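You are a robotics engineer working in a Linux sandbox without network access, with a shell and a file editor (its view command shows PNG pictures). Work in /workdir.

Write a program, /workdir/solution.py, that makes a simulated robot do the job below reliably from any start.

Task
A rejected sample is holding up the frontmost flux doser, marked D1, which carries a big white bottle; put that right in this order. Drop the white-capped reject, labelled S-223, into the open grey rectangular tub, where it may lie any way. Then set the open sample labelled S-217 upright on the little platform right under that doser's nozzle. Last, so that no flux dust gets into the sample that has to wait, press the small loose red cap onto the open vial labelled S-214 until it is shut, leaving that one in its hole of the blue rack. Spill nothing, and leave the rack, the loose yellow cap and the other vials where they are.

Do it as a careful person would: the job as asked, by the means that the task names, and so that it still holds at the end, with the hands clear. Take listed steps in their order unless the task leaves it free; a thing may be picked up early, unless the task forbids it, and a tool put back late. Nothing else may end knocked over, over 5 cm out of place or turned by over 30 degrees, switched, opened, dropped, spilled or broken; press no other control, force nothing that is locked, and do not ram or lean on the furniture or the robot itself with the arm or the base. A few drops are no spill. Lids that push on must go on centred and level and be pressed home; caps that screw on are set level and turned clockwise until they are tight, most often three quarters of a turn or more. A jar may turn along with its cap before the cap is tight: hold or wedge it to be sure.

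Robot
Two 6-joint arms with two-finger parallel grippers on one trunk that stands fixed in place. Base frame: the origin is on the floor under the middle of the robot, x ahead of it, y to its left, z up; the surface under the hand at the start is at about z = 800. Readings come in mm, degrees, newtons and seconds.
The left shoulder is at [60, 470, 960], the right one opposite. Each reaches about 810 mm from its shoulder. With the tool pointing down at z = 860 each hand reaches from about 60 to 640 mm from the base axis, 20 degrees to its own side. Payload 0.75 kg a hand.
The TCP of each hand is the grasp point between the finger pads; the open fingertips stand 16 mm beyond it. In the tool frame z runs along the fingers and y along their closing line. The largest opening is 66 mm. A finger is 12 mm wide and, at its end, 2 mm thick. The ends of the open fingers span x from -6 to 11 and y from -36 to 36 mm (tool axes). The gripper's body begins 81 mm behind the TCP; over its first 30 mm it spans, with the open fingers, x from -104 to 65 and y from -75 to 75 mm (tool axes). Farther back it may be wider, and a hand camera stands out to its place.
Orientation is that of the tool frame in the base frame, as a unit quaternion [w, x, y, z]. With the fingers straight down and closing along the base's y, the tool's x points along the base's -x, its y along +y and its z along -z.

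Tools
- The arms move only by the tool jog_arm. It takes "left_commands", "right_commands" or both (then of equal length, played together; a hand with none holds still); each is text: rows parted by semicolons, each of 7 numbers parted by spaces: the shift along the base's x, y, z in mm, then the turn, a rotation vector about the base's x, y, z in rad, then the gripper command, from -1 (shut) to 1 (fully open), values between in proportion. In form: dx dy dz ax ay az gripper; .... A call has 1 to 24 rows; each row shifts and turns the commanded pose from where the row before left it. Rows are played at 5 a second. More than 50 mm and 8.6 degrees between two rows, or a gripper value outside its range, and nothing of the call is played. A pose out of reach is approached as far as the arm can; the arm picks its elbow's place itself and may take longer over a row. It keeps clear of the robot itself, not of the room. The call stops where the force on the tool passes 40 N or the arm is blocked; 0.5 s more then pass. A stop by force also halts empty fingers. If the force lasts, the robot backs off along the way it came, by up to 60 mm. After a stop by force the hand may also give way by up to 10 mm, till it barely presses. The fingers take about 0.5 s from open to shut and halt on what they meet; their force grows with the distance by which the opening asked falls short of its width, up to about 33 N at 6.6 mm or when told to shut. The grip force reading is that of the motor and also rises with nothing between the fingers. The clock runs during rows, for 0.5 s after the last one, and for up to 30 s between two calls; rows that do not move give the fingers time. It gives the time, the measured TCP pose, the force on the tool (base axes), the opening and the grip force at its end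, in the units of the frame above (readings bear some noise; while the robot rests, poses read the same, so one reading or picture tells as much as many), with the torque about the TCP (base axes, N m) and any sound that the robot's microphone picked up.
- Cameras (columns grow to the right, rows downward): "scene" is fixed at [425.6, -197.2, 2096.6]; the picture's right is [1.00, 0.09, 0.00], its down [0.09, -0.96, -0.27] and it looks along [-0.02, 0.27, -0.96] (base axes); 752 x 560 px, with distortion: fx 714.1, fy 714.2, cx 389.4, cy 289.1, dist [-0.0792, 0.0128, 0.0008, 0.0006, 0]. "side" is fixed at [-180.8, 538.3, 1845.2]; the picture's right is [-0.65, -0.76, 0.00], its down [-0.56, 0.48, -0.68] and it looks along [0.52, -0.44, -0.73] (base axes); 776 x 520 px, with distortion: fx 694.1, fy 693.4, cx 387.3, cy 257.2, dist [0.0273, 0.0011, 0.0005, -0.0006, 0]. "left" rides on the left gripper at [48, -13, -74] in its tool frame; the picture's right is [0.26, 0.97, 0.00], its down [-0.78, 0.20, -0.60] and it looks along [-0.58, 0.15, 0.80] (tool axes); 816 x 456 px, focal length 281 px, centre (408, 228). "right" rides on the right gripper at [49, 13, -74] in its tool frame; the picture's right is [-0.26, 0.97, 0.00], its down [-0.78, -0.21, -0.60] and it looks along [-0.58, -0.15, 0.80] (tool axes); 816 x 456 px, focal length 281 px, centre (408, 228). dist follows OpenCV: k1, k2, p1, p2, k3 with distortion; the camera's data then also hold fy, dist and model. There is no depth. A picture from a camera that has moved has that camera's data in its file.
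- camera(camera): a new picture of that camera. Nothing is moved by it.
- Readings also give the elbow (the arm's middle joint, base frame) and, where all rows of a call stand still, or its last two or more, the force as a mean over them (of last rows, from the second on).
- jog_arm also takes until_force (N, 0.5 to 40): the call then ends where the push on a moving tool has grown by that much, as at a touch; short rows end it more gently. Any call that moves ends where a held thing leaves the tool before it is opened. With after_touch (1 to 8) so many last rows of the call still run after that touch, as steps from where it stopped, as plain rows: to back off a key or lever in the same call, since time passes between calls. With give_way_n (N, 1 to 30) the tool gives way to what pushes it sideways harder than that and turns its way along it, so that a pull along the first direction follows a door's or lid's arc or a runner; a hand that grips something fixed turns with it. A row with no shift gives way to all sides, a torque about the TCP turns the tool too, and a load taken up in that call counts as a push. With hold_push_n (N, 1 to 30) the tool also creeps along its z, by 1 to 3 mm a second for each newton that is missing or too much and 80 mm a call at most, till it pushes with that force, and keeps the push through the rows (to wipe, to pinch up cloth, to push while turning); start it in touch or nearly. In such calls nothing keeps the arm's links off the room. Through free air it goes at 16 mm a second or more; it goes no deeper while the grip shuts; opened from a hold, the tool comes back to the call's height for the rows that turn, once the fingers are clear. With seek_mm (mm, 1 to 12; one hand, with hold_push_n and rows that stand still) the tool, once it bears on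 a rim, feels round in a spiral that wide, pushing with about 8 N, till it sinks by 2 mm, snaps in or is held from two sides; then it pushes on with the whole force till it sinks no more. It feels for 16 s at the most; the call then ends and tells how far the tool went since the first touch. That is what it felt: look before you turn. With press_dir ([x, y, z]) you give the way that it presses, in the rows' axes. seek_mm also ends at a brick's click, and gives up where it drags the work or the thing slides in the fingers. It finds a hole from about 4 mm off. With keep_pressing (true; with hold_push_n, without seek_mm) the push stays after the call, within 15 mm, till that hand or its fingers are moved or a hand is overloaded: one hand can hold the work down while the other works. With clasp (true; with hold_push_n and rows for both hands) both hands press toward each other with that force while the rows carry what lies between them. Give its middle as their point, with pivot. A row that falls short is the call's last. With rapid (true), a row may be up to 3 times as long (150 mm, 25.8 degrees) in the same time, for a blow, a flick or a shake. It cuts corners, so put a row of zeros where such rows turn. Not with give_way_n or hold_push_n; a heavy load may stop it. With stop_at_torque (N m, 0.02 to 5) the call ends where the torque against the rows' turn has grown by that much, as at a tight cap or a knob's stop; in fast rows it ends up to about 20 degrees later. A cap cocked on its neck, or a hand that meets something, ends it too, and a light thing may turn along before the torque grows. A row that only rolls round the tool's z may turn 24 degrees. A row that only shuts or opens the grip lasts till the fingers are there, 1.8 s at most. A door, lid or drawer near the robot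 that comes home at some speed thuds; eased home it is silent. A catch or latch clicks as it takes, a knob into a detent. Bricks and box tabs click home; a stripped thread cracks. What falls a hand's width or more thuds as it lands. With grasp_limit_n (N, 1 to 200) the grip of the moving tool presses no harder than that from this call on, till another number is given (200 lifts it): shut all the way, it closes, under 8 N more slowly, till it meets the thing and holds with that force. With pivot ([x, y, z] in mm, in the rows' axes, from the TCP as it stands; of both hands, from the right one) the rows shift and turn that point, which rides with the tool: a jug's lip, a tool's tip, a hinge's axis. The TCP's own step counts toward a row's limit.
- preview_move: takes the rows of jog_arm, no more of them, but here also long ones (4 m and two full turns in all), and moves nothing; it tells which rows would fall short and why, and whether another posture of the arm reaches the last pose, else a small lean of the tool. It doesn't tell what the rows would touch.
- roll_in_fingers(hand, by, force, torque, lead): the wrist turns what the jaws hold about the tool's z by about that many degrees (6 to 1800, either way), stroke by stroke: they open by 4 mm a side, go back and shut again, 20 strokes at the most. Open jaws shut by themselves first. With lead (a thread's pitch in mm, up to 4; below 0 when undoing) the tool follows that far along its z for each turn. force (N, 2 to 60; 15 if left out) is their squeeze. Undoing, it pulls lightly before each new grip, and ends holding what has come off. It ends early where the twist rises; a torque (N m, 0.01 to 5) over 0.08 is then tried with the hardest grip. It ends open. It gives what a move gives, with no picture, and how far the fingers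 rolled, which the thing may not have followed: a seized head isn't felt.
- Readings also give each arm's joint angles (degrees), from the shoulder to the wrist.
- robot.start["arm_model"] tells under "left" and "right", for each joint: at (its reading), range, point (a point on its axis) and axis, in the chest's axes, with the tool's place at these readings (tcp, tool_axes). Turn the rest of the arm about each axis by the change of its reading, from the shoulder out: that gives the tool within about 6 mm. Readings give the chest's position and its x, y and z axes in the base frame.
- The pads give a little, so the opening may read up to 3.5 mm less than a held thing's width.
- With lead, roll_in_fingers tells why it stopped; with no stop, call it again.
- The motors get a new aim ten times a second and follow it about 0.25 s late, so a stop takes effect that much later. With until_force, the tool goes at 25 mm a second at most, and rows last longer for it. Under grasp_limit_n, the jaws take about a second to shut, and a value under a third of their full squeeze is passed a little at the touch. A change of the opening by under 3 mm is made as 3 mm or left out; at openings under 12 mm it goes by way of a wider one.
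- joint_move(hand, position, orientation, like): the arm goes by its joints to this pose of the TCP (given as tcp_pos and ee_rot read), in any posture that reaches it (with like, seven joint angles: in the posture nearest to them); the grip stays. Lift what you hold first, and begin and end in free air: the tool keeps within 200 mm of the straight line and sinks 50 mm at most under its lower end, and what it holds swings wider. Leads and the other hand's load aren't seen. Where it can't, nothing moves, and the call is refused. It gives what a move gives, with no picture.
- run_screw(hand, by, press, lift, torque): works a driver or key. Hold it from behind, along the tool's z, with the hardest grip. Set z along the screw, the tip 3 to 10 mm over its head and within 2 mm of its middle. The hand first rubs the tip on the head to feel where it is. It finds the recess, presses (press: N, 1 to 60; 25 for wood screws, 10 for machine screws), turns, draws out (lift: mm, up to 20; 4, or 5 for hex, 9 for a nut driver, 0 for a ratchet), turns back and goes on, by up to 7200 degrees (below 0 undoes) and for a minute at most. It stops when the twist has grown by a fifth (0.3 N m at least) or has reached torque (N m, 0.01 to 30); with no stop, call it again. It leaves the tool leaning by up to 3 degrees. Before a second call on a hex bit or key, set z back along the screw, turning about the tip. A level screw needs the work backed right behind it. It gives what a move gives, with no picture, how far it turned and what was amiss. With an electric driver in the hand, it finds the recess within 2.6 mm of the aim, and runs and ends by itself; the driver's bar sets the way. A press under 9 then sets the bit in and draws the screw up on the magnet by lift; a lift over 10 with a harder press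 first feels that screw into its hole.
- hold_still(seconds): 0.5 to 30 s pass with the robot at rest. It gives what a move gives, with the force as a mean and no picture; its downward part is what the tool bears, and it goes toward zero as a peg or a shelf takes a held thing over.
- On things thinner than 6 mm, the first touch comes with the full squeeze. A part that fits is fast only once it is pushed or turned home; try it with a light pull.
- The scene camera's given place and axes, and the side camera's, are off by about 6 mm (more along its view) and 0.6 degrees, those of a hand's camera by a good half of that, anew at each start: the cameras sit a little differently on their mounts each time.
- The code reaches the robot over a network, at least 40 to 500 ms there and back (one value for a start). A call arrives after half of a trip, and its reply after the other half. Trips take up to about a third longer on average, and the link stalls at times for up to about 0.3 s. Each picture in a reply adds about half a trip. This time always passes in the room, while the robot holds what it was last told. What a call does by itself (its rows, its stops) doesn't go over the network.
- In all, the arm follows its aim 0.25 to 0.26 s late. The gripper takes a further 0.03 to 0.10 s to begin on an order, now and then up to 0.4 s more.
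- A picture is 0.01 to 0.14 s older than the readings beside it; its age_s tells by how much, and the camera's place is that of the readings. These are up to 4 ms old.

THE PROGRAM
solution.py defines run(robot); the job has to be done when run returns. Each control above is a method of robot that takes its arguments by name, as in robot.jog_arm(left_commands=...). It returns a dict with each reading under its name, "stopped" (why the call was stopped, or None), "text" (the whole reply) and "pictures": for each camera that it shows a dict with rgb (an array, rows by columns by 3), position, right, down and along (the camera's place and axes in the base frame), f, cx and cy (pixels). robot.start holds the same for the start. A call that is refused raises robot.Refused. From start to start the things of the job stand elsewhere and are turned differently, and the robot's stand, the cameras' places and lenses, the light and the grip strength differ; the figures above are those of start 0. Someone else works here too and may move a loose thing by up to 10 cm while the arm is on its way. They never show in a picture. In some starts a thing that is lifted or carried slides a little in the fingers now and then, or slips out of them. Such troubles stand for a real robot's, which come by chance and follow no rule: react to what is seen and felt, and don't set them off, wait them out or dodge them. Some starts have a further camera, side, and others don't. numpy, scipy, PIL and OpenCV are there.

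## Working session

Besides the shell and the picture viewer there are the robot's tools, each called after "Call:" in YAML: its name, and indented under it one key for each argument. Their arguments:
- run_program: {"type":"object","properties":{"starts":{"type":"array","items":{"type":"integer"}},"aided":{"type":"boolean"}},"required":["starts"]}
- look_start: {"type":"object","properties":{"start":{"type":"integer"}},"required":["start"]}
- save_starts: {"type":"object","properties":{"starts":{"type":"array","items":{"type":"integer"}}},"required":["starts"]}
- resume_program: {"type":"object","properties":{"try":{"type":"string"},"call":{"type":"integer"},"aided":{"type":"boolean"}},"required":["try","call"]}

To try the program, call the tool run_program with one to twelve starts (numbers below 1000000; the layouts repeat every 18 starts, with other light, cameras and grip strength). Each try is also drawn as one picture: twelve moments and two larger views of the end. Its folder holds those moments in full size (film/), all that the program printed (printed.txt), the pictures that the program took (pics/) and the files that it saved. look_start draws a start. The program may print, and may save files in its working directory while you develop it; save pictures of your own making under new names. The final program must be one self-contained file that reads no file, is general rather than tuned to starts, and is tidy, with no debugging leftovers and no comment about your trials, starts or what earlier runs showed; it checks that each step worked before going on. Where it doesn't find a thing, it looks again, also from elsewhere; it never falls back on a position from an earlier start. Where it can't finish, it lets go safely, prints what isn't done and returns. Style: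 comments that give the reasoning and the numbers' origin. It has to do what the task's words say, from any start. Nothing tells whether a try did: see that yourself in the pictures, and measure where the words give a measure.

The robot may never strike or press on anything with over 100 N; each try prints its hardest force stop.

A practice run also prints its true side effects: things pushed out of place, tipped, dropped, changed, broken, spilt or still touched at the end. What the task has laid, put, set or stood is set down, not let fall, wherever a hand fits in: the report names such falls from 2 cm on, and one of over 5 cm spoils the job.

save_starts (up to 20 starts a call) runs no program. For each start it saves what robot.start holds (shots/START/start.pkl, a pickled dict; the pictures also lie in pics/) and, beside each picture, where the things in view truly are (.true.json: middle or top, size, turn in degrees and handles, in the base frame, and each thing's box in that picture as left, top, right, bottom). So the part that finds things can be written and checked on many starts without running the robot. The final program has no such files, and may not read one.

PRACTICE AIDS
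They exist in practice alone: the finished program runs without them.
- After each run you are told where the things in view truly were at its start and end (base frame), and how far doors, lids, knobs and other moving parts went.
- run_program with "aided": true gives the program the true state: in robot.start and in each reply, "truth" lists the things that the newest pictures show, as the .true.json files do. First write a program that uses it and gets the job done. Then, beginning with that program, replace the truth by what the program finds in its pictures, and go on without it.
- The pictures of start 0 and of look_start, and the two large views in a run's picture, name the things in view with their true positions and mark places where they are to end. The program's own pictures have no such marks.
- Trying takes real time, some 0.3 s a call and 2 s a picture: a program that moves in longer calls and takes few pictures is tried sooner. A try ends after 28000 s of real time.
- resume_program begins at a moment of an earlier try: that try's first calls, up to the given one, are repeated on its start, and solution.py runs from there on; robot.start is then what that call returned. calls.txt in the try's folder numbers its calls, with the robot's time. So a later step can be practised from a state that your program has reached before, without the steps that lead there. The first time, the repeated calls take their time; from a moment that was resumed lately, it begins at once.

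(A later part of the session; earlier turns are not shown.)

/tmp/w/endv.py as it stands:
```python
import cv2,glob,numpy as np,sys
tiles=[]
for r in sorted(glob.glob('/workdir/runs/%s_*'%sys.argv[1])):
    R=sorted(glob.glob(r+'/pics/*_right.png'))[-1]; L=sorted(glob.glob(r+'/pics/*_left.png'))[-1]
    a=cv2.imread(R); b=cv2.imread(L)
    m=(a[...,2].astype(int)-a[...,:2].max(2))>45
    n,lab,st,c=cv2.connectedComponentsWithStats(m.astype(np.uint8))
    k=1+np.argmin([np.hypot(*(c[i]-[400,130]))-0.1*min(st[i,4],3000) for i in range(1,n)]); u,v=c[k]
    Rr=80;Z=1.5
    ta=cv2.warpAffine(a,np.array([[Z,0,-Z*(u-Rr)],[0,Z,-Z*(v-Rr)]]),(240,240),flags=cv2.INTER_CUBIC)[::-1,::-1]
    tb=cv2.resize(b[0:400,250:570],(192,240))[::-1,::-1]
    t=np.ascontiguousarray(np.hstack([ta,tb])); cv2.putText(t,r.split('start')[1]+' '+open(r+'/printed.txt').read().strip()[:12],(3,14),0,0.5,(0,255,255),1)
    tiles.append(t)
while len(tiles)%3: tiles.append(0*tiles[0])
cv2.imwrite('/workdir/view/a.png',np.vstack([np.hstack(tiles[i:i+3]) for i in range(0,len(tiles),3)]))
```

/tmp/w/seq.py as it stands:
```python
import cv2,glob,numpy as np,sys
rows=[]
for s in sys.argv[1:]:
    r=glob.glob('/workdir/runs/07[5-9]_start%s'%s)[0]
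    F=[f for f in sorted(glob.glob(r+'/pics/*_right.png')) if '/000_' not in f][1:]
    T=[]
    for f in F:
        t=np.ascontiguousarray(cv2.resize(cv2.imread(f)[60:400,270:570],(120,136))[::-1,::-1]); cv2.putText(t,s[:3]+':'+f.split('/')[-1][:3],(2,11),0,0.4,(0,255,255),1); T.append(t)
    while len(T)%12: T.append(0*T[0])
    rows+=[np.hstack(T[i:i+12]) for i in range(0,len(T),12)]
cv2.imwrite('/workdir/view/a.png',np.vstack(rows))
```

View /workdir/view/b.png

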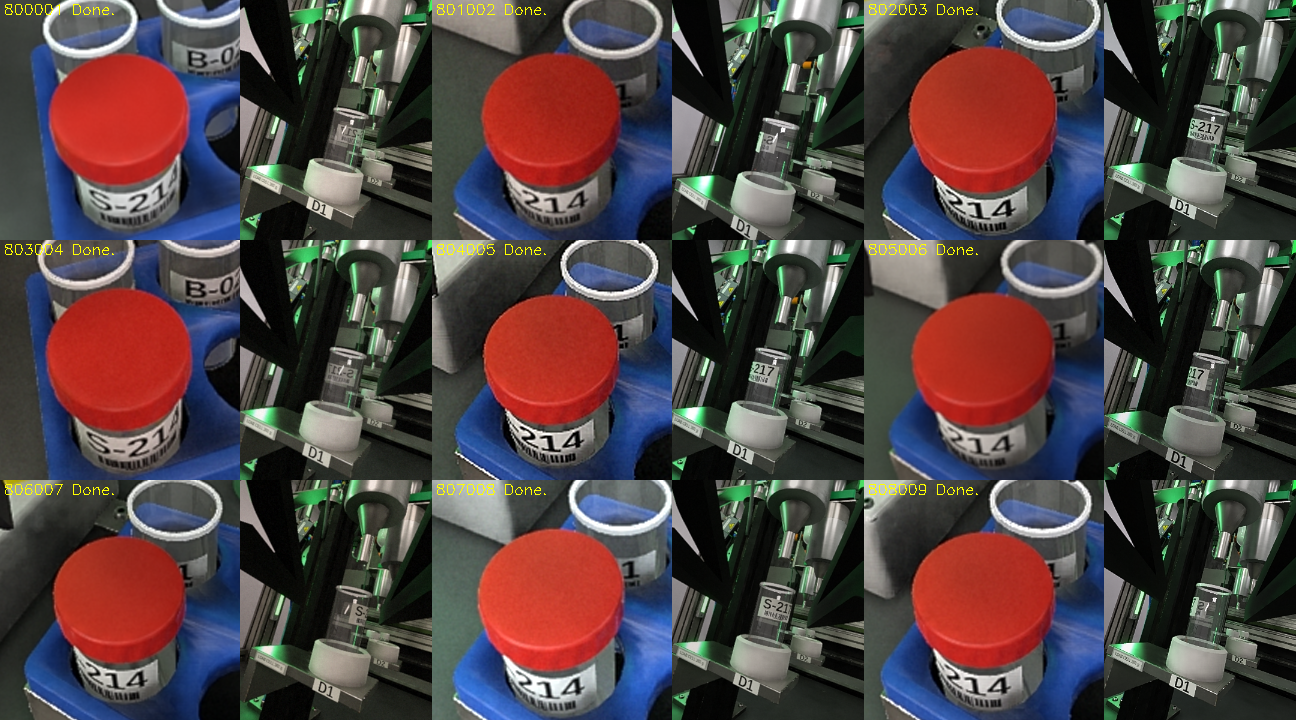

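View /workdir/view/a.png

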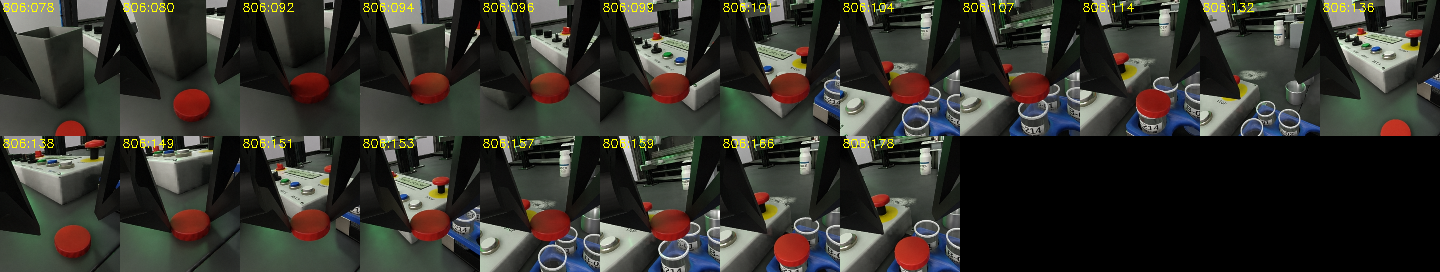

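Call:
run_program:
  starts: [809010,810011,811012,812013,813014,814015,815016,816017,817018]

```text
start 809010: the program ran to its end; ended at 250 s after 104 calls; force stops 0; side effects: none; picture: runs/078_start809010/film.png
truly, at the start (base frame, mm): rejected sample vial middle [706.0, 320.0, 1026.0], turned -90.0 degrees; reject tub middle [361.0, 139.0, 856.0], turned 121.0 degrees; sample vial middle [330.0, 223.0, 831.0], turned -90.0 degrees; first doser stand top [706.0, 320.0, 995.0], turned -90.0 degrees; sample vial middle [501.0, -139.0, 835.0], turned -90.0 degrees; front clamp shoe middle [471.0, 453.0, 1273.0], slid to -0.0 (shut 0.0, open 4.0); front mixer clamp middle [471.0, 434.0, 1268.0], turned to 0.0 degrees (shut 0.0, open 155.0); front mixer cup middle [481.0, 433.0, 1206.0], turned to 0.0 degrees (shut 0.0, open 360.0); jar lid middle [515.0, -442.0, 859.0], turned -90.0 degrees; jar lid middle [515.0, -357.0, 859.0], turned -90.0 degrees; vial cap middle [350.0, -300.0, 804.0], turned -90.0 degrees; limestone jar middle [515.0, -442.0, 831.0], turned -90.0 degrees; iron ore jar middle [515.0, -357.0, 831.0], turned -90.0 degrees; vial cap middle [501.0, -223.0, 865.0], turned -90.0 degrees; sponge middle [530.0, -617.0, 816.0]
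truly, at the end (base frame, mm): rejected sample vial middle [365.0, 137.0, 835.0], turned -121.0 degrees; reject tub middle [361.0, 139.0, 856.0], turned 121.0 degrees; sample vial middle [703.0, 321.0, 1026.0], turned -8.0 degrees; first doser stand top [706.0, 320.0, 995.0], turned -90.0 degrees; sample vial middle [502.0, -137.0, 835.0], turned -93.0 degrees; front mixer cup middle [481.0, 433.0, 1206.0], turned to 0.0 degrees (shut 0.0, open 360.0); front clamp shoe middle [471.0, 453.0, 1273.0], slid to -0.0 (shut 0.0, open 4.0); front mixer clamp middle [471.0, 434.0, 1268.0], turned to 0.0 degrees (shut 0.0, open 155.0); vial cap middle [350.0, -300.0, 804.0], turned -90.0 degrees; jar lid middle [515.0, -442.0, 859.0], turned -90.0 degrees; limestone jar middle [515.0, -442.0, 831.0], turned -90.0 degrees
truly, parts that move: front clamp shoe slides from 0 (shut) to 4 (open) mm: -0 at the start, -0 to -0 on the way, -0 at the end; front mixer clamp turns from 0 (shut) to 155 (open) degrees: 0 at the start, 0 to 0 on the way, 0 at the end; front mixer cup turns from 0 (shut) to 360 (open) degrees: 0 at the start, 0 to 0 on the way, 0 at the end; main switch turns from 0 (shut) to 90 (open) degrees: 90 at the start, 90 to 90 on the way, 90 at the end; reset switch turns from 0 (shut) to 60 (open) degrees: 60 at the start, 60 to 60 on the way, 60 at the end; extraction switch turns from 0 (shut) to 60 (open) degrees: 60 at the start, 60 to 60 on the way, 60 at the end; doser dial turns from 0 (shut) to 135 (open) degrees: 0 at the start, 0 to 0 on the way, 0 at the end; grams dial turns from 0 (shut) to 100 (open) degrees: 0 at the start, 0 to 0 on the way, 0 at the end
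Done.

start 810011: the program ran to its end; ended at 250 s after 135 calls; force stops 0; side effects: none; picture: runs/078_start810011/film.png
truly, at the start (base frame, mm): rejected sample vial middle [706.0, 370.0, 1026.0], turned -90.0 degrees; reject tub middle [447.0, 64.0, 856.0], turned 91.0 degrees; sample vial middle [374.0, 229.0, 831.0], turned 14.0 degrees; first doser stand top [706.0, 370.0, 995.0], turned -90.0 degrees; sample vial middle [435.0, -122.0, 835.0], turned -90.0 degrees; front mixer cup middle [481.0, 483.0, 1206.0], turned to 0.0 degrees (shut 0.0, open 360.0); front mixer clamp middle [471.0, 484.0, 1268.0], turned to 0.0 degrees (shut 0.0, open 155.0); jar lid middle [449.0, -425.0, 859.0], turned -90.0 degrees; jar lid middle [449.0, -340.0, 859.0], turned -90.0 degrees; limestone jar middle [449.0, -425.0, 831.0], turned -90.0 degrees; iron ore jar middle [449.0, -340.0, 831.0], turned -90.0 degrees; reset switch middle [521.0, 328.0, 860.0], turned to 60.0 degrees (shut 0.0, open 60.0); sponge middle [464.0, -600.0, 816.0]; sample spoon middle [484.0, -515.0, 807.0], turned 0.0 degrees; vial cap middle [435.0, -206.0, 865.0], turned -90.0 degrees; vial cap middle [350.0, -250.0, 804.0], turned -90.0 degrees
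truly, at the end (base frame, mm): rejected sample vial middle [448.0, 67.0, 835.0], turned 156.0 degrees; reject tub middle [447.0, 64.0, 856.0], turned 91.0 degrees; sample vial middle [706.0, 371.0, 1026.0], turned 7.0 degrees; first doser stand top [706.0, 370.0, 995.0], turned -90.0 degrees; sample vial middle [435.0, -122.0, 835.0], turned -90.0 degrees; front mixer cup middle [481.0, 483.0, 1206.0], turned to 0.0 degrees (shut 0.0, open 360.0); front mixer clamp middle [471.0, 484.0, 1268.0], turned to 0.0 degrees (shut 0.0, open 155.0); jar lid middle [449.0, -425.0, 859.0], turned -90.0 degrees; limestone jar middle [449.0, -425.0, 831.0], turned -90.0 degrees; jar lid middle [449.0, -340.0, 859.0], turned -90.0 degrees; sponge middle [464.0, -600.0, 816.0]; iron ore jar middle [449.0, -340.0, 831.0], turned -90.0 degrees; sample spoon middle [484.0, -515.0, 807.0], turned 0.0 degrees; vial cap middle [350.0, -250.0, 804.0], turned -90.0 degrees; reset switch middle [521.0, 328.0, 860.0], turned to 60.0 degrees (shut 0.0, open 60.0)
truly, parts that move: front mixer cup turns from 0 (shut) to 360 (open) degrees: 0 at the start, 0 to 0 on the way, 0 at the end; front mixer clamp turns from 0 (shut) to 155 (open) degrees: 0 at the start, 0 to 0 on the way, 0 at the end; reset switch turns from 0 (shut) to 60 (open) degrees: 60 at the start, 60 to 60 on the way, 60 at the end; main switch turns from 0 (shut) to 90 (open) degrees: 90 at the start, 90 to 90 on the way, 90 at the end; extraction switch turns from 0 (shut) to 60 (open) degrees: 60 at the start, 60 to 60 on the way, 60 at the end; doser dial turns from 0 (shut) to 135 (open) degrees: 0 at the start, 0 to 0 on the way, 0 at the end; grams dial turns from 0 (shut) to 100 (open) degrees: 0 at the start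, 0 to 0 on the way, 0 at the end; dose button slides from 0 (shut) to 4 (open) mm: -0 at the start, -0 to -0 on the way, -0 at the end
Done.

start 811012: the program ran to its end; ended at 192 s after 106 calls; force stops 0; side effects: none; picture: runs/078_start811012/film.png
truly, at the start (base frame, mm): rejected sample vial middle [706.0, 270.0, 1026.0], turned -90.0 degrees; reject tub middle [444.0, -81.0, 856.0], turned -91.0 degrees; sample vial middle [354.0, 138.0, 831.0], turned -134.0 degrees; first doser stand top [706.0, 270.0, 995.0], turned -90.0 degrees; sample vial middle [473.0, -222.0, 835.0], turned -90.0 degrees; front mixer cup middle [481.0, 383.0, 1206.0], turned to 0.0 degrees (shut 0.0, open 360.0); front clamp shoe middle [471.0, 403.0, 1273.0], slid to -0.0 (shut 0.0, open 4.0); front mixer clamp middle [471.0, 384.0, 1268.0], turned to 0.0 degrees (shut 0.0, open 155.0); jar lid middle [487.0, -440.0, 859.0], turned -90.0 degrees; jar lid middle [487.0, -525.0, 859.0], turned -90.0 degrees; vial cap middle [350.0, -350.0, 804.0], turned -90.0 degrees; vial cap middle [473.0, -306.0, 865.0], turned -90.0 degrees; iron ore jar middle [487.0, -440.0, 831.0], turned -90.0 degrees; limestone jar middle [487.0, -525.0, 831.0], turned -90.0 degrees; dosed sample vial middle [473.0, -306.0, 835.0], turned -90.0 degrees; small vial rack middle [494.0, -285.0, 821.0], turned -90.0 degrees
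truly, at the end (base frame, mm): rejected sample vial middle [444.0, -80.0, 835.0], turned 172.0 degrees; reject tub middle [444.0, -81.0, 856.0], turned -91.0 degrees; sample vial middle [706.0, 271.0, 1026.0], turned -113.0 degrees; first doser stand top [706.0, 270.0, 995.0], turned -90.0 degrees; sample vial middle [474.0, -222.0, 835.0], turned -91.0 degrees; front mixer cup middle [481.0, 383.0, 1206.0], turned to 0.0 degrees (shut 0.0, open 360.0); front clamp shoe middle [471.0, 403.0, 1273.0], slid to -0.0 (shut 0.0, open 4.0); front mixer clamp middle [471.0, 384.0, 1268.0], turned to 0.0 degrees (shut 0.0, open 155.0); vial cap middle [350.0, -350.0, 804.0], turned -90.0 degrees; jar lid middle [487.0, -525.0, 859.0], turned -90.0 degrees; jar lid middle [487.0, -440.0, 859.0], turned -90.0 degrees; limestone jar middle [487.0, -525.0, 831.0], turned -90.0 degrees; iron ore jar middle [487.0, -440.0, 831.0], turned -90.0 degrees; vial cap middle [473.0, -306.0, 865.0], turned -90.0 degrees
truly, parts that move: front mixer cup turns from 0 (shut) to 360 (open) degrees: 0 at the start, 0 to 0 on the way, 0 at the end; front clamp shoe slides from 0 (shut) to 4 (open) mm: -0 at the start, -0 to -0 on the way, -0 at the end; front mixer clamp turns from 0 (shut) to 155 (open) degrees: 0 at the start, 0 to 0 on the way, 0 at the end; main switch turns from 0 (shut) to 90 (open) degrees: 90 at the start, 90 to 90 on the way, 90 at the end; reset switch turns from 0 (shut) to 60 (open) degrees: 60 at the start, 60 to 60 on the way, 60 at the end; extraction switch turns from 0 (shut) to 60 (open) degrees: 60 at the start, 60 to 60 on the way, 60 at the end; doser dial turns from 0 (shut) to 135 (open) degrees: 0 at the start, 0 to 0 on the way, 0 at the end; grams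 dial turns from 0 (shut) to 100 (open) degrees: 0 at the start, 0 to 0 on the way, 0 at the end
Done.

start 812013: the program ran to its end; ended at 234 s after 110 calls; force stops 0; side effects: none; picture: runs/078_start812013/film.png
truly, at the start (base frame, mm): rejected sample vial middle [706.0, 320.0, 1026.0], turned -90.0 degrees; reject tub middle [360.0, 1.0, 856.0], turned -179.0 degrees; sample vial middle [287.0, 85.0, 831.0], turned 75.0 degrees; first doser stand top [706.0, 320.0, 995.0], turned -90.0 degrees; sample vial middle [555.0, -172.0, 835.0], turned -90.0 degrees; front mixer cup middle [481.0, 433.0, 1206.0], turned to 0.0 degrees (shut 0.0, open 360.0); front mixer clamp middle [471.0, 434.0, 1268.0], turned to 0.0 degrees (shut 0.0, open 155.0); front clamp shoe middle [471.0, 453.0, 1273.0], slid to -0.0 (shut 0.0, open 4.0); vial cap middle [350.0, -300.0, 804.0], turned -90.0 degrees; jar lid middle [569.0, -475.0, 859.0], turned -90.0 degrees; jar lid middle [569.0, -390.0, 859.0], turned -90.0 degrees; reset switch middle [521.0, 278.0, 860.0], turned to 60.0 degrees (shut 0.0, open 60.0); limestone jar middle [569.0, -475.0, 831.0], turned -90.0 degrees; iron ore jar middle [569.0, -390.0, 831.0], turned -90.0 degrees; vial cap middle [555.0, -256.0, 865.0], turned -90.0 degrees; vial cap middle [706.0, 320.0, 1056.0], turned -90.0 degrees
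truly, at the end (base frame, mm): rejected sample vial middle [361.0, -7.0, 835.0], turned 167.0 degrees; reject tub middle [360.0, 1.0, 856.0], turned -179.0 degrees; sample vial middle [706.0, 321.0, 1026.0], turned -172.0 degrees; first doser stand top [706.0, 320.0, 995.0], turned -90.0 degrees; sample vial middle [556.0, -171.0, 835.0], turned -91.0 degrees; front mixer cup middle [481.0, 433.0, 1206.0], turned to 0.0 degrees (shut 0.0, open 360.0); front clamp shoe middle [471.0, 453.0, 1273.0], slid to -0.0 (shut 0.0, open 4.0); front mixer clamp middle [471.0, 434.0, 1268.0], turned to 0.0 degrees (shut 0.0, open 155.0); vial cap middle [350.0, -300.0, 804.0], turned -90.0 degrees
truly, parts that move: front mixer cup turns from 0 (shut) to 360 (open) degrees: 0 at the start, 0 to 0 on the way, 0 at the end; front mixer clamp turns from 0 (shut) to 155 (open) degrees: 0 at the start, 0 to 0 on the way, 0 at the end; front clamp shoe slides from 0 (shut) to 4 (open) mm: -0 at the start, -0 to -0 on the way, -0 at the end; reset switch turns from 0 (shut) to 60 (open) degrees: 60 at the start, 60 to 60 on the way, 60 at the end; main switch turns from 0 (shut) to 90 (open) degrees: 90 at the start, 90 to 90 on the way, 90 at the end; extraction switch turns from 0 (shut) to 60 (open) degrees: 60 at the start, 60 to 60 on the way, 60 at the end; doser dial turns from 0 (shut) to 135 (open) degrees: 0 at the start, 0 to 0 on the way, 0 at the end; grams dial turns from 0 (shut) to 100 (open) degrees: 0 at the start, 0 to 0 on the way, 0 at the end
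Done.

start 813014: the program ran to its end; ended at 216 s after 103 calls; force stops 0; side effects: none; picture: runs/078_start813014/film.png
truly, at the start (base frame, mm): rejected sample vial middle [706.0, 320.0, 1026.0], turned -90.0 degrees; reject tub middle [267.0, 64.0, 856.0], turned 127.0 degrees; sample vial middle [430.0, 193.0, 831.0], turned -99.0 degrees; first doser stand top [706.0, 320.0, 995.0], turned -90.0 degrees; sample vial middle [471.0, -172.0, 835.0], turned -90.0 degrees; front mixer cup middle [481.0, 433.0, 1206.0], turned to 0.0 degrees (shut 0.0, open 360.0); front mixer clamp middle [471.0, 434.0, 1268.0], turned to 0.0 degrees (shut 0.0, open 155.0); front clamp shoe middle [471.0, 453.0, 1273.0], slid to -0.0 (shut 0.0, open 4.0); jar lid middle [485.0, -475.0, 859.0], turned -90.0 degrees; jar lid middle [485.0, -390.0, 859.0], turned -90.0 degrees; limestone jar middle [485.0, -475.0, 831.0], turned -90.0 degrees; iron ore jar middle [485.0, -390.0, 831.0], turned -90.0 degrees; vial cap middle [350.0, -300.0, 804.0], turned -90.0 degrees; vial cap middle [471.0, -256.0, 865.0], turned -90.0 degrees; reset switch middle [521.0, 278.0, 860.0], turned to 60.0 degrees (shut 0.0, open 60.0); dosed sample vial middle [471.0, -256.0, 835.0], turned -90.0 degrees
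truly, at the end (base frame, mm): rejected sample vial middle [265.0, 63.0, 835.0], turned -132.0 degrees; reject tub middle [267.0, 64.0, 856.0], turned 127.0 degrees; sample vial middle [705.0, 320.0, 1026.0], turned -84.0 degrees; first doser stand top [706.0, 320.0, 995.0], turned -90.0 degrees; sample vial middle [472.0, -172.0, 835.0], turned -90.0 degrees; front mixer cup middle [481.0, 433.0, 1206.0], turned to 0.0 degrees (shut 0.0, open 360.0); front clamp shoe middle [471.0, 453.0, 1273.0], slid to -0.0 (shut 0.0, open 4.0); front mixer clamp middle [471.0, 434.0, 1268.0], turned to 0.0 degrees (shut 0.0, open 155.0); jar lid middle [485.0, -475.0, 859.0], turned -90.0 degrees; jar lid middle [485.0, -390.0, 859.0], turned -90.0 degrees; vial cap middle [350.0, -300.0, 804.0], turned -90.0 degrees; limestone jar middle [485.0, -475.0, 831.0], turned -90.0 degrees; iron ore jar middle [485.0, -390.0, 831.0], turned -90.0 degrees
truly, parts that move: front mixer cup turns from 0 (shut) to 360 (open) degrees: 0 at the start, 0 to 0 on the way, 0 at the end; front mixer clamp turns from 0 (shut) to 155 (open) degrees: 0 at the start, 0 to 0 on the way, 0 at the end; front clamp shoe slides from 0 (shut) to 4 (open) mm: -0 at the start, -0 to -0 on the way, -0 at the end; reset switch turns from 0 (shut) to 60 (open) degrees: 60 at the start, 60 to 60 on the way, 60 at the end; main switch turns from 0 (shut) to 90 (open) degrees: 90 at the start, 90 to 90 on the way, 90 at the end; extraction switch turns from 0 (shut) to 60 (open) degrees: 60 at the start, 60 to 60 on the way, 60 at the end; doser dial turns from 0 (shut) to 135 (open) degrees: 0 at the start, 0 to 0 on the way, 0 at the end; grams dial turns from 0 (shut) to 100 (open) degrees: 0 at the start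, 0 to 0 on the way, 0 at the end
Done.

start 814015: the program ran to its end; ended at 246 s after 125 calls; force stops 0; side effects: none; picture: runs/078_start814015/film.png
truly, at the start (base frame, mm): rejected sample vial middle [706.0, 420.0, 1026.0], turned -90.0 degrees; reject tub middle [363.0, 189.0, 856.0], turned -55.0 degrees; sample vial middle [464.0, 293.0, 831.0], turned 20.0 degrees; first doser stand top [706.0, 420.0, 995.0], turned -90.0 degrees; sample vial middle [562.0, -72.0, 835.0], turned -90.0 degrees; front clamp shoe middle [471.0, 553.0, 1273.0], slid to -0.0 (shut 0.0, open 4.0); front mixer clamp middle [471.0, 534.0, 1268.0], turned to 0.0 degrees (shut 0.0, open 155.0); front mixer cup middle [481.0, 533.0, 1206.0], turned to 0.0 degrees (shut 0.0, open 360.0); jar lid middle [576.0, -375.0, 859.0], turned -90.0 degrees; limestone jar middle [576.0, -375.0, 831.0], turned -90.0 degrees; jar lid middle [576.0, -290.0, 859.0], turned -90.0 degrees; vial cap middle [350.0, -200.0, 804.0], turned -90.0 degrees
truly, at the end (base frame, mm): rejected sample vial middle [364.0, 188.0, 835.0], turned -120.0 degrees; reject tub middle [363.0, 189.0, 856.0], turned -55.0 degrees; sample vial middle [705.0, 421.0, 1026.0], turned 103.0 degrees; first doser stand top [706.0, 420.0, 995.0], turned -90.0 degrees; sample vial middle [564.0, -72.0, 835.0], turned -92.0 degrees; front mixer cup middle [481.0, 533.0, 1206.0], turned to 0.0 degrees (shut 0.0, open 360.0); front mixer clamp middle [471.0, 534.0, 1268.0], turned to 0.0 degrees (shut 0.0, open 155.0); front clamp shoe middle [471.0, 553.0, 1273.0], slid to -0.0 (shut 0.0, open 4.0); vial cap middle [364.0, 188.0, 865.0], turned -120.0 degrees
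truly, parts that move: front clamp shoe slides from 0 (shut) to 4 (open) mm: -0 at the start, -0 to -0 on the way, -0 at the end; front mixer clamp turns from 0 (shut) to 155 (open) degrees: 0 at the start, 0 to 0 on the way, 0 at the end; front mixer cup turns from 0 (shut) to 360 (open) degrees: 0 at the start, 0 to 0 on the way, 0 at the end; reset switch turns from 0 (shut) to 60 (open) degrees: 60 at the start, 60 to 60 on the way, 60 at the end; main switch turns from 0 (shut) to 90 (open) degrees: 90 at the start, 90 to 90 on the way, 90 at the end; extraction switch turns from 0 (shut) to 60 (open) degrees: 60 at the start, 60 to 60 on the way, 60 at the end; doser dial turns from 0 (shut) to 135 (open) degrees: 0 at the start, 0 to 0 on the way, 0 at the end; grams dial turns from 0 (shut) to 100 (open) degrees: 0 at the start, 0 to 0 on the way, 0 at the end
Done.

start 815016: the program ran to its end; ended at 199 s after 103 calls; force stops 0; side effects: none; picture: runs/078_start815016/film.png
truly, at the start (base frame, mm): rejected sample vial middle [706.0, 320.0, 1026.0], turned -90.0 degrees; reject tub middle [235.0, 190.0, 856.0], turned -91.0 degrees; sample vial middle [350.0, 179.0, 831.0], turned -144.0 degrees; first doser stand top [706.0, 320.0, 995.0], turned -90.0 degrees; sample vial middle [419.0, -172.0, 835.0], turned -90.0 degrees; jar lid middle [433.0, -475.0, 859.0], turned -90.0 degrees; front mixer clamp middle [471.0, 434.0, 1268.0], turned to 0.0 degrees (shut 0.0, open 155.0); front mixer cup middle [481.0, 433.0, 1206.0], turned to 0.0 degrees (shut 0.0, open 360.0); jar lid middle [433.0, -390.0, 859.0], turned -90.0 degrees; limestone jar middle [433.0, -475.0, 831.0], turned -90.0 degrees; iron ore jar middle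 [433.0, -390.0, 831.0], turned -90.0 degrees; vial cap middle [419.0, -256.0, 865.0], turned -90.0 degrees; vial cap middle [350.0, -300.0, 804.0], turned -90.0 degrees; dosed sample vial middle [419.0, -256.0, 835.0], turned -90.0 degrees; sample spoon middle [468.0, -565.0, 807.0], turned 0.0 degrees; sponge middle [448.0, -650.0, 816.0]
truly, at the end (base frame, mm): rejected sample vial middle [238.0, 181.0, 835.0], turned -100.0 degrees; reject tub middle [235.0, 190.0, 856.0], turned -91.0 degrees; sample vial middle [705.0, 321.0, 1026.0], turned -22.0 degrees; first doser stand top [706.0, 320.0, 995.0], turned -90.0 degrees; sample vial middle [420.0, -172.0, 835.0], turned -90.0 degrees; front mixer cup middle [481.0, 433.0, 1206.0], turned to 0.0 degrees (shut 0.0, open 360.0); front mixer clamp middle [471.0, 434.0, 1268.0], turned to 0.0 degrees (shut 0.0, open 155.0); jar lid middle [433.0, -475.0, 859.0], turned -90.0 degrees; jar lid middle [433.0, -390.0, 859.0], turned -90.0 degrees; limestone jar middle [433.0, -475.0, 831.0], turned -90.0 degrees; iron ore jar middle [433.0, -390.0, 831.0], turned -90.0 degrees; vial cap middle [350.0, -300.0, 804.0], turned -90.0 degrees; vial cap middle [419.0, -256.0, 865.0], turned -90.0 degrees; sponge middle [448.0, -650.0, 816.0]; vial cap middle [219.0, 169.0, 856.0], turned -100.0 degrees; dosed sample vial middle [419.0, -256.0, 835.0], turned -90.0 degrees
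truly, parts that move: front mixer clamp turns from 0 (shut) to 155 (open) degrees: 0 at the start, 0 to 0 on the way, 0 at the end; front mixer cup turns from 0 (shut) to 360 (open) degrees: 0 at the start, 0 to 0 on the way, 0 at the end; main switch turns from 0 (shut) to 90 (open) degrees: 90 at the start, 90 to 90 on the way, 90 at the end; reset switch turns from 0 (shut) to 60 (open) degrees: 60 at the start, 60 to 60 on the way, 60 at the end; extraction switch turns from 0 (shut) to 60 (open) degrees: 60 at the start, 60 to 60 on the way, 60 at the end; doser dial turns from 0 (shut) to 135 (open) degrees: 0 at the start, 0 to 0 on the way, 0 at the end; grams dial turns from 0 (shut) to 100 (open) degrees: 0 at the start, 0 to 0 on the way, 0 at the end; dose button slides from 0 (shut) to 4 (open) mm: -0 at the start, -0 to -0 on the way, -0 at the end
Done.

start 816017: the program ran to its end; ended at 205 s after 103 calls; force stops 0; side effects: none; picture: runs/078_start816017/film.png
truly, at the start (base frame, mm): rejected sample vial middle [706.0, 320.0, 1026.0], turned -90.0 degrees; reject tub middle [391.0, 117.0, 856.0], turned 144.0 degrees; sample vial middle [311.0, 208.0, 831.0], turned -127.0 degrees; first doser stand top [706.0, 320.0, 995.0], turned -90.0 degrees; sample vial middle [413.0, -172.0, 835.0], turned -90.0 degrees; front mixer cup middle [481.0, 433.0, 1206.0], turned to 0.0 degrees (shut 0.0, open 360.0); front mixer clamp middle [471.0, 434.0, 1268.0], turned to 0.0 degrees (shut 0.0, open 155.0); jar lid middle [427.0, -475.0, 859.0], turned -90.0 degrees; jar lid middle [427.0, -390.0, 859.0], turned -90.0 degrees; limestone jar middle [427.0, -475.0, 831.0], turned -90.0 degrees; iron ore jar middle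 [427.0, -390.0, 831.0], turned -90.0 degrees; vial cap middle [413.0, -256.0, 865.0], turned -90.0 degrees; vial cap middle [350.0, -300.0, 804.0], turned -90.0 degrees; dosed sample vial middle [413.0, -256.0, 835.0], turned -90.0 degrees; sample spoon middle [462.0, -565.0, 807.0], turned 0.0 degrees; sponge middle [442.0, -650.0, 816.0]
truly, at the end (base frame, mm): rejected sample vial middle [391.0, 118.0, 835.0], turned -123.0 degrees; reject tub middle [391.0, 117.0, 856.0], turned 144.0 degrees; sample vial middle [706.0, 321.0, 1026.0], turned -131.0 degrees; first doser stand top [706.0, 320.0, 995.0], turned -90.0 degrees; sample vial middle [414.0, -171.0, 835.0], turned -88.0 degrees; front mixer cup middle [481.0, 433.0, 1206.0], turned to 0.0 degrees (shut 0.0, open 360.0); front mixer clamp middle [471.0, 434.0, 1268.0], turned to 0.0 degrees (shut 0.0, open 155.0); jar lid middle [427.0, -475.0, 859.0], turned -90.0 degrees; jar lid middle [427.0, -390.0, 859.0], turned -90.0 degrees; limestone jar middle [427.0, -475.0, 831.0], turned -90.0 degrees; iron ore jar middle [427.0, -390.0, 831.0], turned -90.0 degrees; vial cap middle [350.0, -300.0, 804.0], turned -90.0 degrees; sponge middle [442.0, -650.0, 816.0]; vial cap middle [413.0, -256.0, 865.0], turned -90.0 degrees; sample spoon middle [462.0, -565.0, 807.0], turned 0.0 degrees; dosed sample vial middle [413.0, -256.0, 835.0], turned -90.0 degrees
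truly, parts that move: front mixer cup turns from 0 (shut) to 360 (open) degrees: 0 at the start, 0 to 0 on the way, 0 at the end; front mixer clamp turns from 0 (shut) to 155 (open) degrees: 0 at the start, 0 to 0 on the way, 0 at the end; reset switch turns from 0 (shut) to 60 (open) degrees: 60 at the start, 60 to 60 on the way, 60 at the end; main switch turns from 0 (shut) to 90 (open) degrees: 90 at the start, 90 to 90 on the way, 90 at the end; extraction switch turns from 0 (shut) to 60 (open) degrees: 60 at the start, 60 to 60 on the way, 60 at the end; doser dial turns from 0 (shut) to 135 (open) degrees: 0 at the start, 0 to 0 on the way, 0 at the end; grams dial turns from 0 (shut) to 100 (open) degrees: 0 at the start, 0 to 0 on the way, 0 at the end; dose button slides from 0 (shut) to 4 (open) mm: -0 at the start, -0 to -0 on the way, -0 at the end
Done.

start 817018: the program ran to its end; ended at 227 s after 104 calls; force stops 0; side effects: none; picture: runs/078_start817018/film.png
truly, at the start (base frame, mm): rejected sample vial middle [756.0, 320.0, 1026.0], turned -90.0 degrees; reject tub middle [458.0, 22.0, 856.0], turned 104.0 degrees; sample vial middle [331.0, 57.0, 831.0], turned -24.0 degrees; first doser stand top [756.0, 320.0, 995.0], turned -90.0 degrees; sample vial middle [512.0, -172.0, 835.0], turned -90.0 degrees; front mixer cup middle [532.0, 433.0, 1206.0], turned to 0.0 degrees (shut 0.0, open 360.0); front mixer clamp middle [521.0, 434.0, 1268.0], turned to 0.0 degrees (shut 0.0, open 155.0); jar lid middle [526.0, -475.0, 859.0], turned -90.0 degrees; jar lid middle [526.0, -390.0, 859.0], turned -90.0 degrees; limestone jar middle [526.0, -475.0, 831.0], turned -90.0 degrees; vial cap middle [400.0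, -300.0, 804.0], turned -90.0 degrees; iron ore jar middle [526.0, -390.0, 831.0], turned -90.0 degrees; vial cap middle [512.0, -256.0, 865.0], turned -90.0 degrees; dosed sample vial middle [512.0, -256.0, 835.0], turned -90.0 degrees; reset switch middle [571.0, 278.0, 860.0], turned to 60.0 degrees (shut 0.0, open 60.0)
truly, at the end (base frame, mm): rejected sample vial middle [460.0, 24.0, 835.0], turned 176.0 degrees; reject tub middle [458.0, 22.0, 856.0], turned 104.0 degrees; sample vial middle [756.0, 320.0, 1026.0], turned 17.0 degrees; first doser stand top [756.0, 320.0, 995.0], turned -90.0 degrees; sample vial middle [514.0, -171.0, 835.0], turned -95.0 degrees; front mixer cup middle [532.0, 433.0, 1206.0], turned to 0.0 degrees (shut 0.0, open 360.0); front mixer clamp middle [521.0, 434.0, 1268.0], turned to 0.0 degrees (shut 0.0, open 155.0); jar lid middle [526.0, -475.0, 859.0], turned -90.0 degrees; vial cap middle [400.0, -300.0, 804.0], turned -90.0 degrees; jar lid middle [526.0, -390.0, 859.0], turned -90.0 degrees; limestone jar middle [526.0, -475.0, 831.0], turned -90.0 degrees
truly, parts that move: front mixer cup turns from 0 (shut) to 360 (open) degrees: 0 at the start, 0 to 0 on the way, 0 at the end; front mixer clamp turns from 0 (shut) to 155 (open) degrees: 0 at the start, 0 to 0 on the way, 0 at the end; reset switch turns from 0 (shut) to 60 (open) degrees: 60 at the start, 60 to 60 on the way, 60 at the end; main switch turns from 0 (shut) to 90 (open) degrees: 90 at the start, 90 to 90 on the way, 90 at the end; extraction switch turns from 0 (shut) to 60 (open) degrees: 60 at the start, 60 to 60 on the way, 60 at the end; doser dial turns from 0 (shut) to 135 (open) degrees: 0 at the start, 0 to 0 on the way, 0 at the end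; grams dial turns from 0 (shut) to 100 (open) degrees: 0 at the start, 0 to 0 on the way, 0 at the end; dose button slides from 0 (shut) to 4 (open) mm: -0 at the start, -0 to -0 on the way, -0 at the end
Done.
```

```bash
cd /workdir && python3 /tmp/w/endv.py 078 && cp view/a.png view/b.png; for r in runs/078_*; do echo "${r#*start}: $(ls $r/pics | grep png | grep -v '^000' | sed 's/.*_//; s/.png//' | cut -c1-2 | sed 's/sc/S/; s/si/s/; s/le/L/; s/ri/R/' | tr -d '\n')"; done; python3 /tmp/w/seq.py 810011; md5sum solution.py runs/07[5-8]_*/solution.py | cut -c1-32 | sort | uniq -c
```

```text
809010: SLLLLLSSSLLLLLLLSRRRRRRRRRRRR
810011: SLLLLLSSSLLLLLLLSRRRRRRRSRRRRRRRRRRR
811012: SLLLLLLSSSLLLLLLLSRRRRRRRRRRRR
812013: SLLLLLSSSLLLLLLLSRRRRRRRRRRRRRR
813014: SLLLLLSSSLLLLLLLSRRRRRRRRRRRR
814015: SLLLLLSSSLLLSLLLLLLLSRRRRRRRRRRRRR
815016: SLLLLLLSSSLLLLLLLSRRRRRRRRRRR
816017: SLLLLLSSSLLLLLLLSRRRRRRRRRRR
817018: SLLLLLSSSLLLLLLLLSRRRRRRRRRRR
     37 c0a3be537b60acd4d22ff01cb85c0b9a
```

View /workdir/view/b.png

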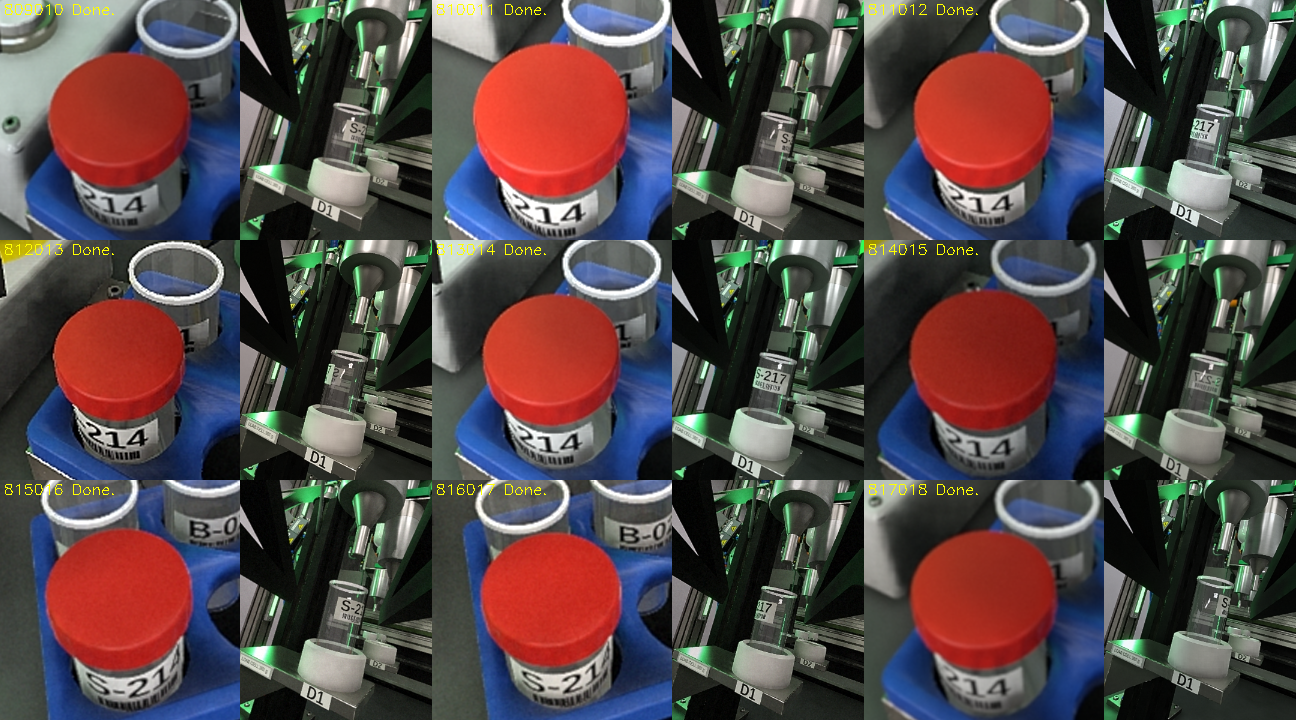

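View /workdir/view/a.png

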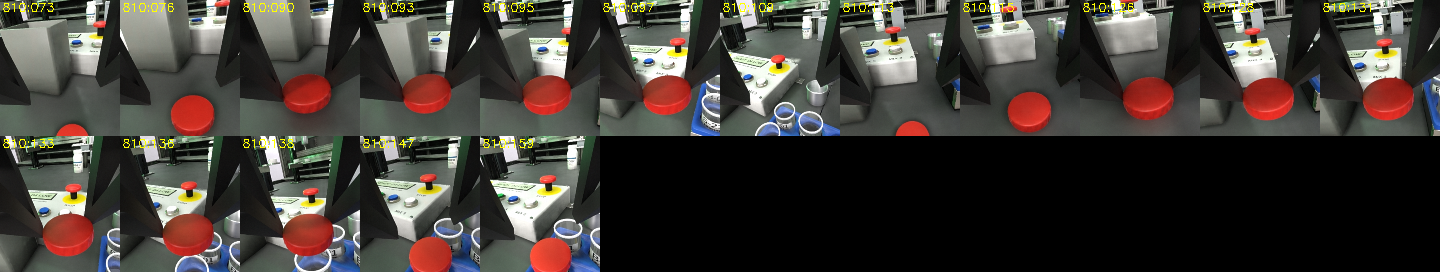

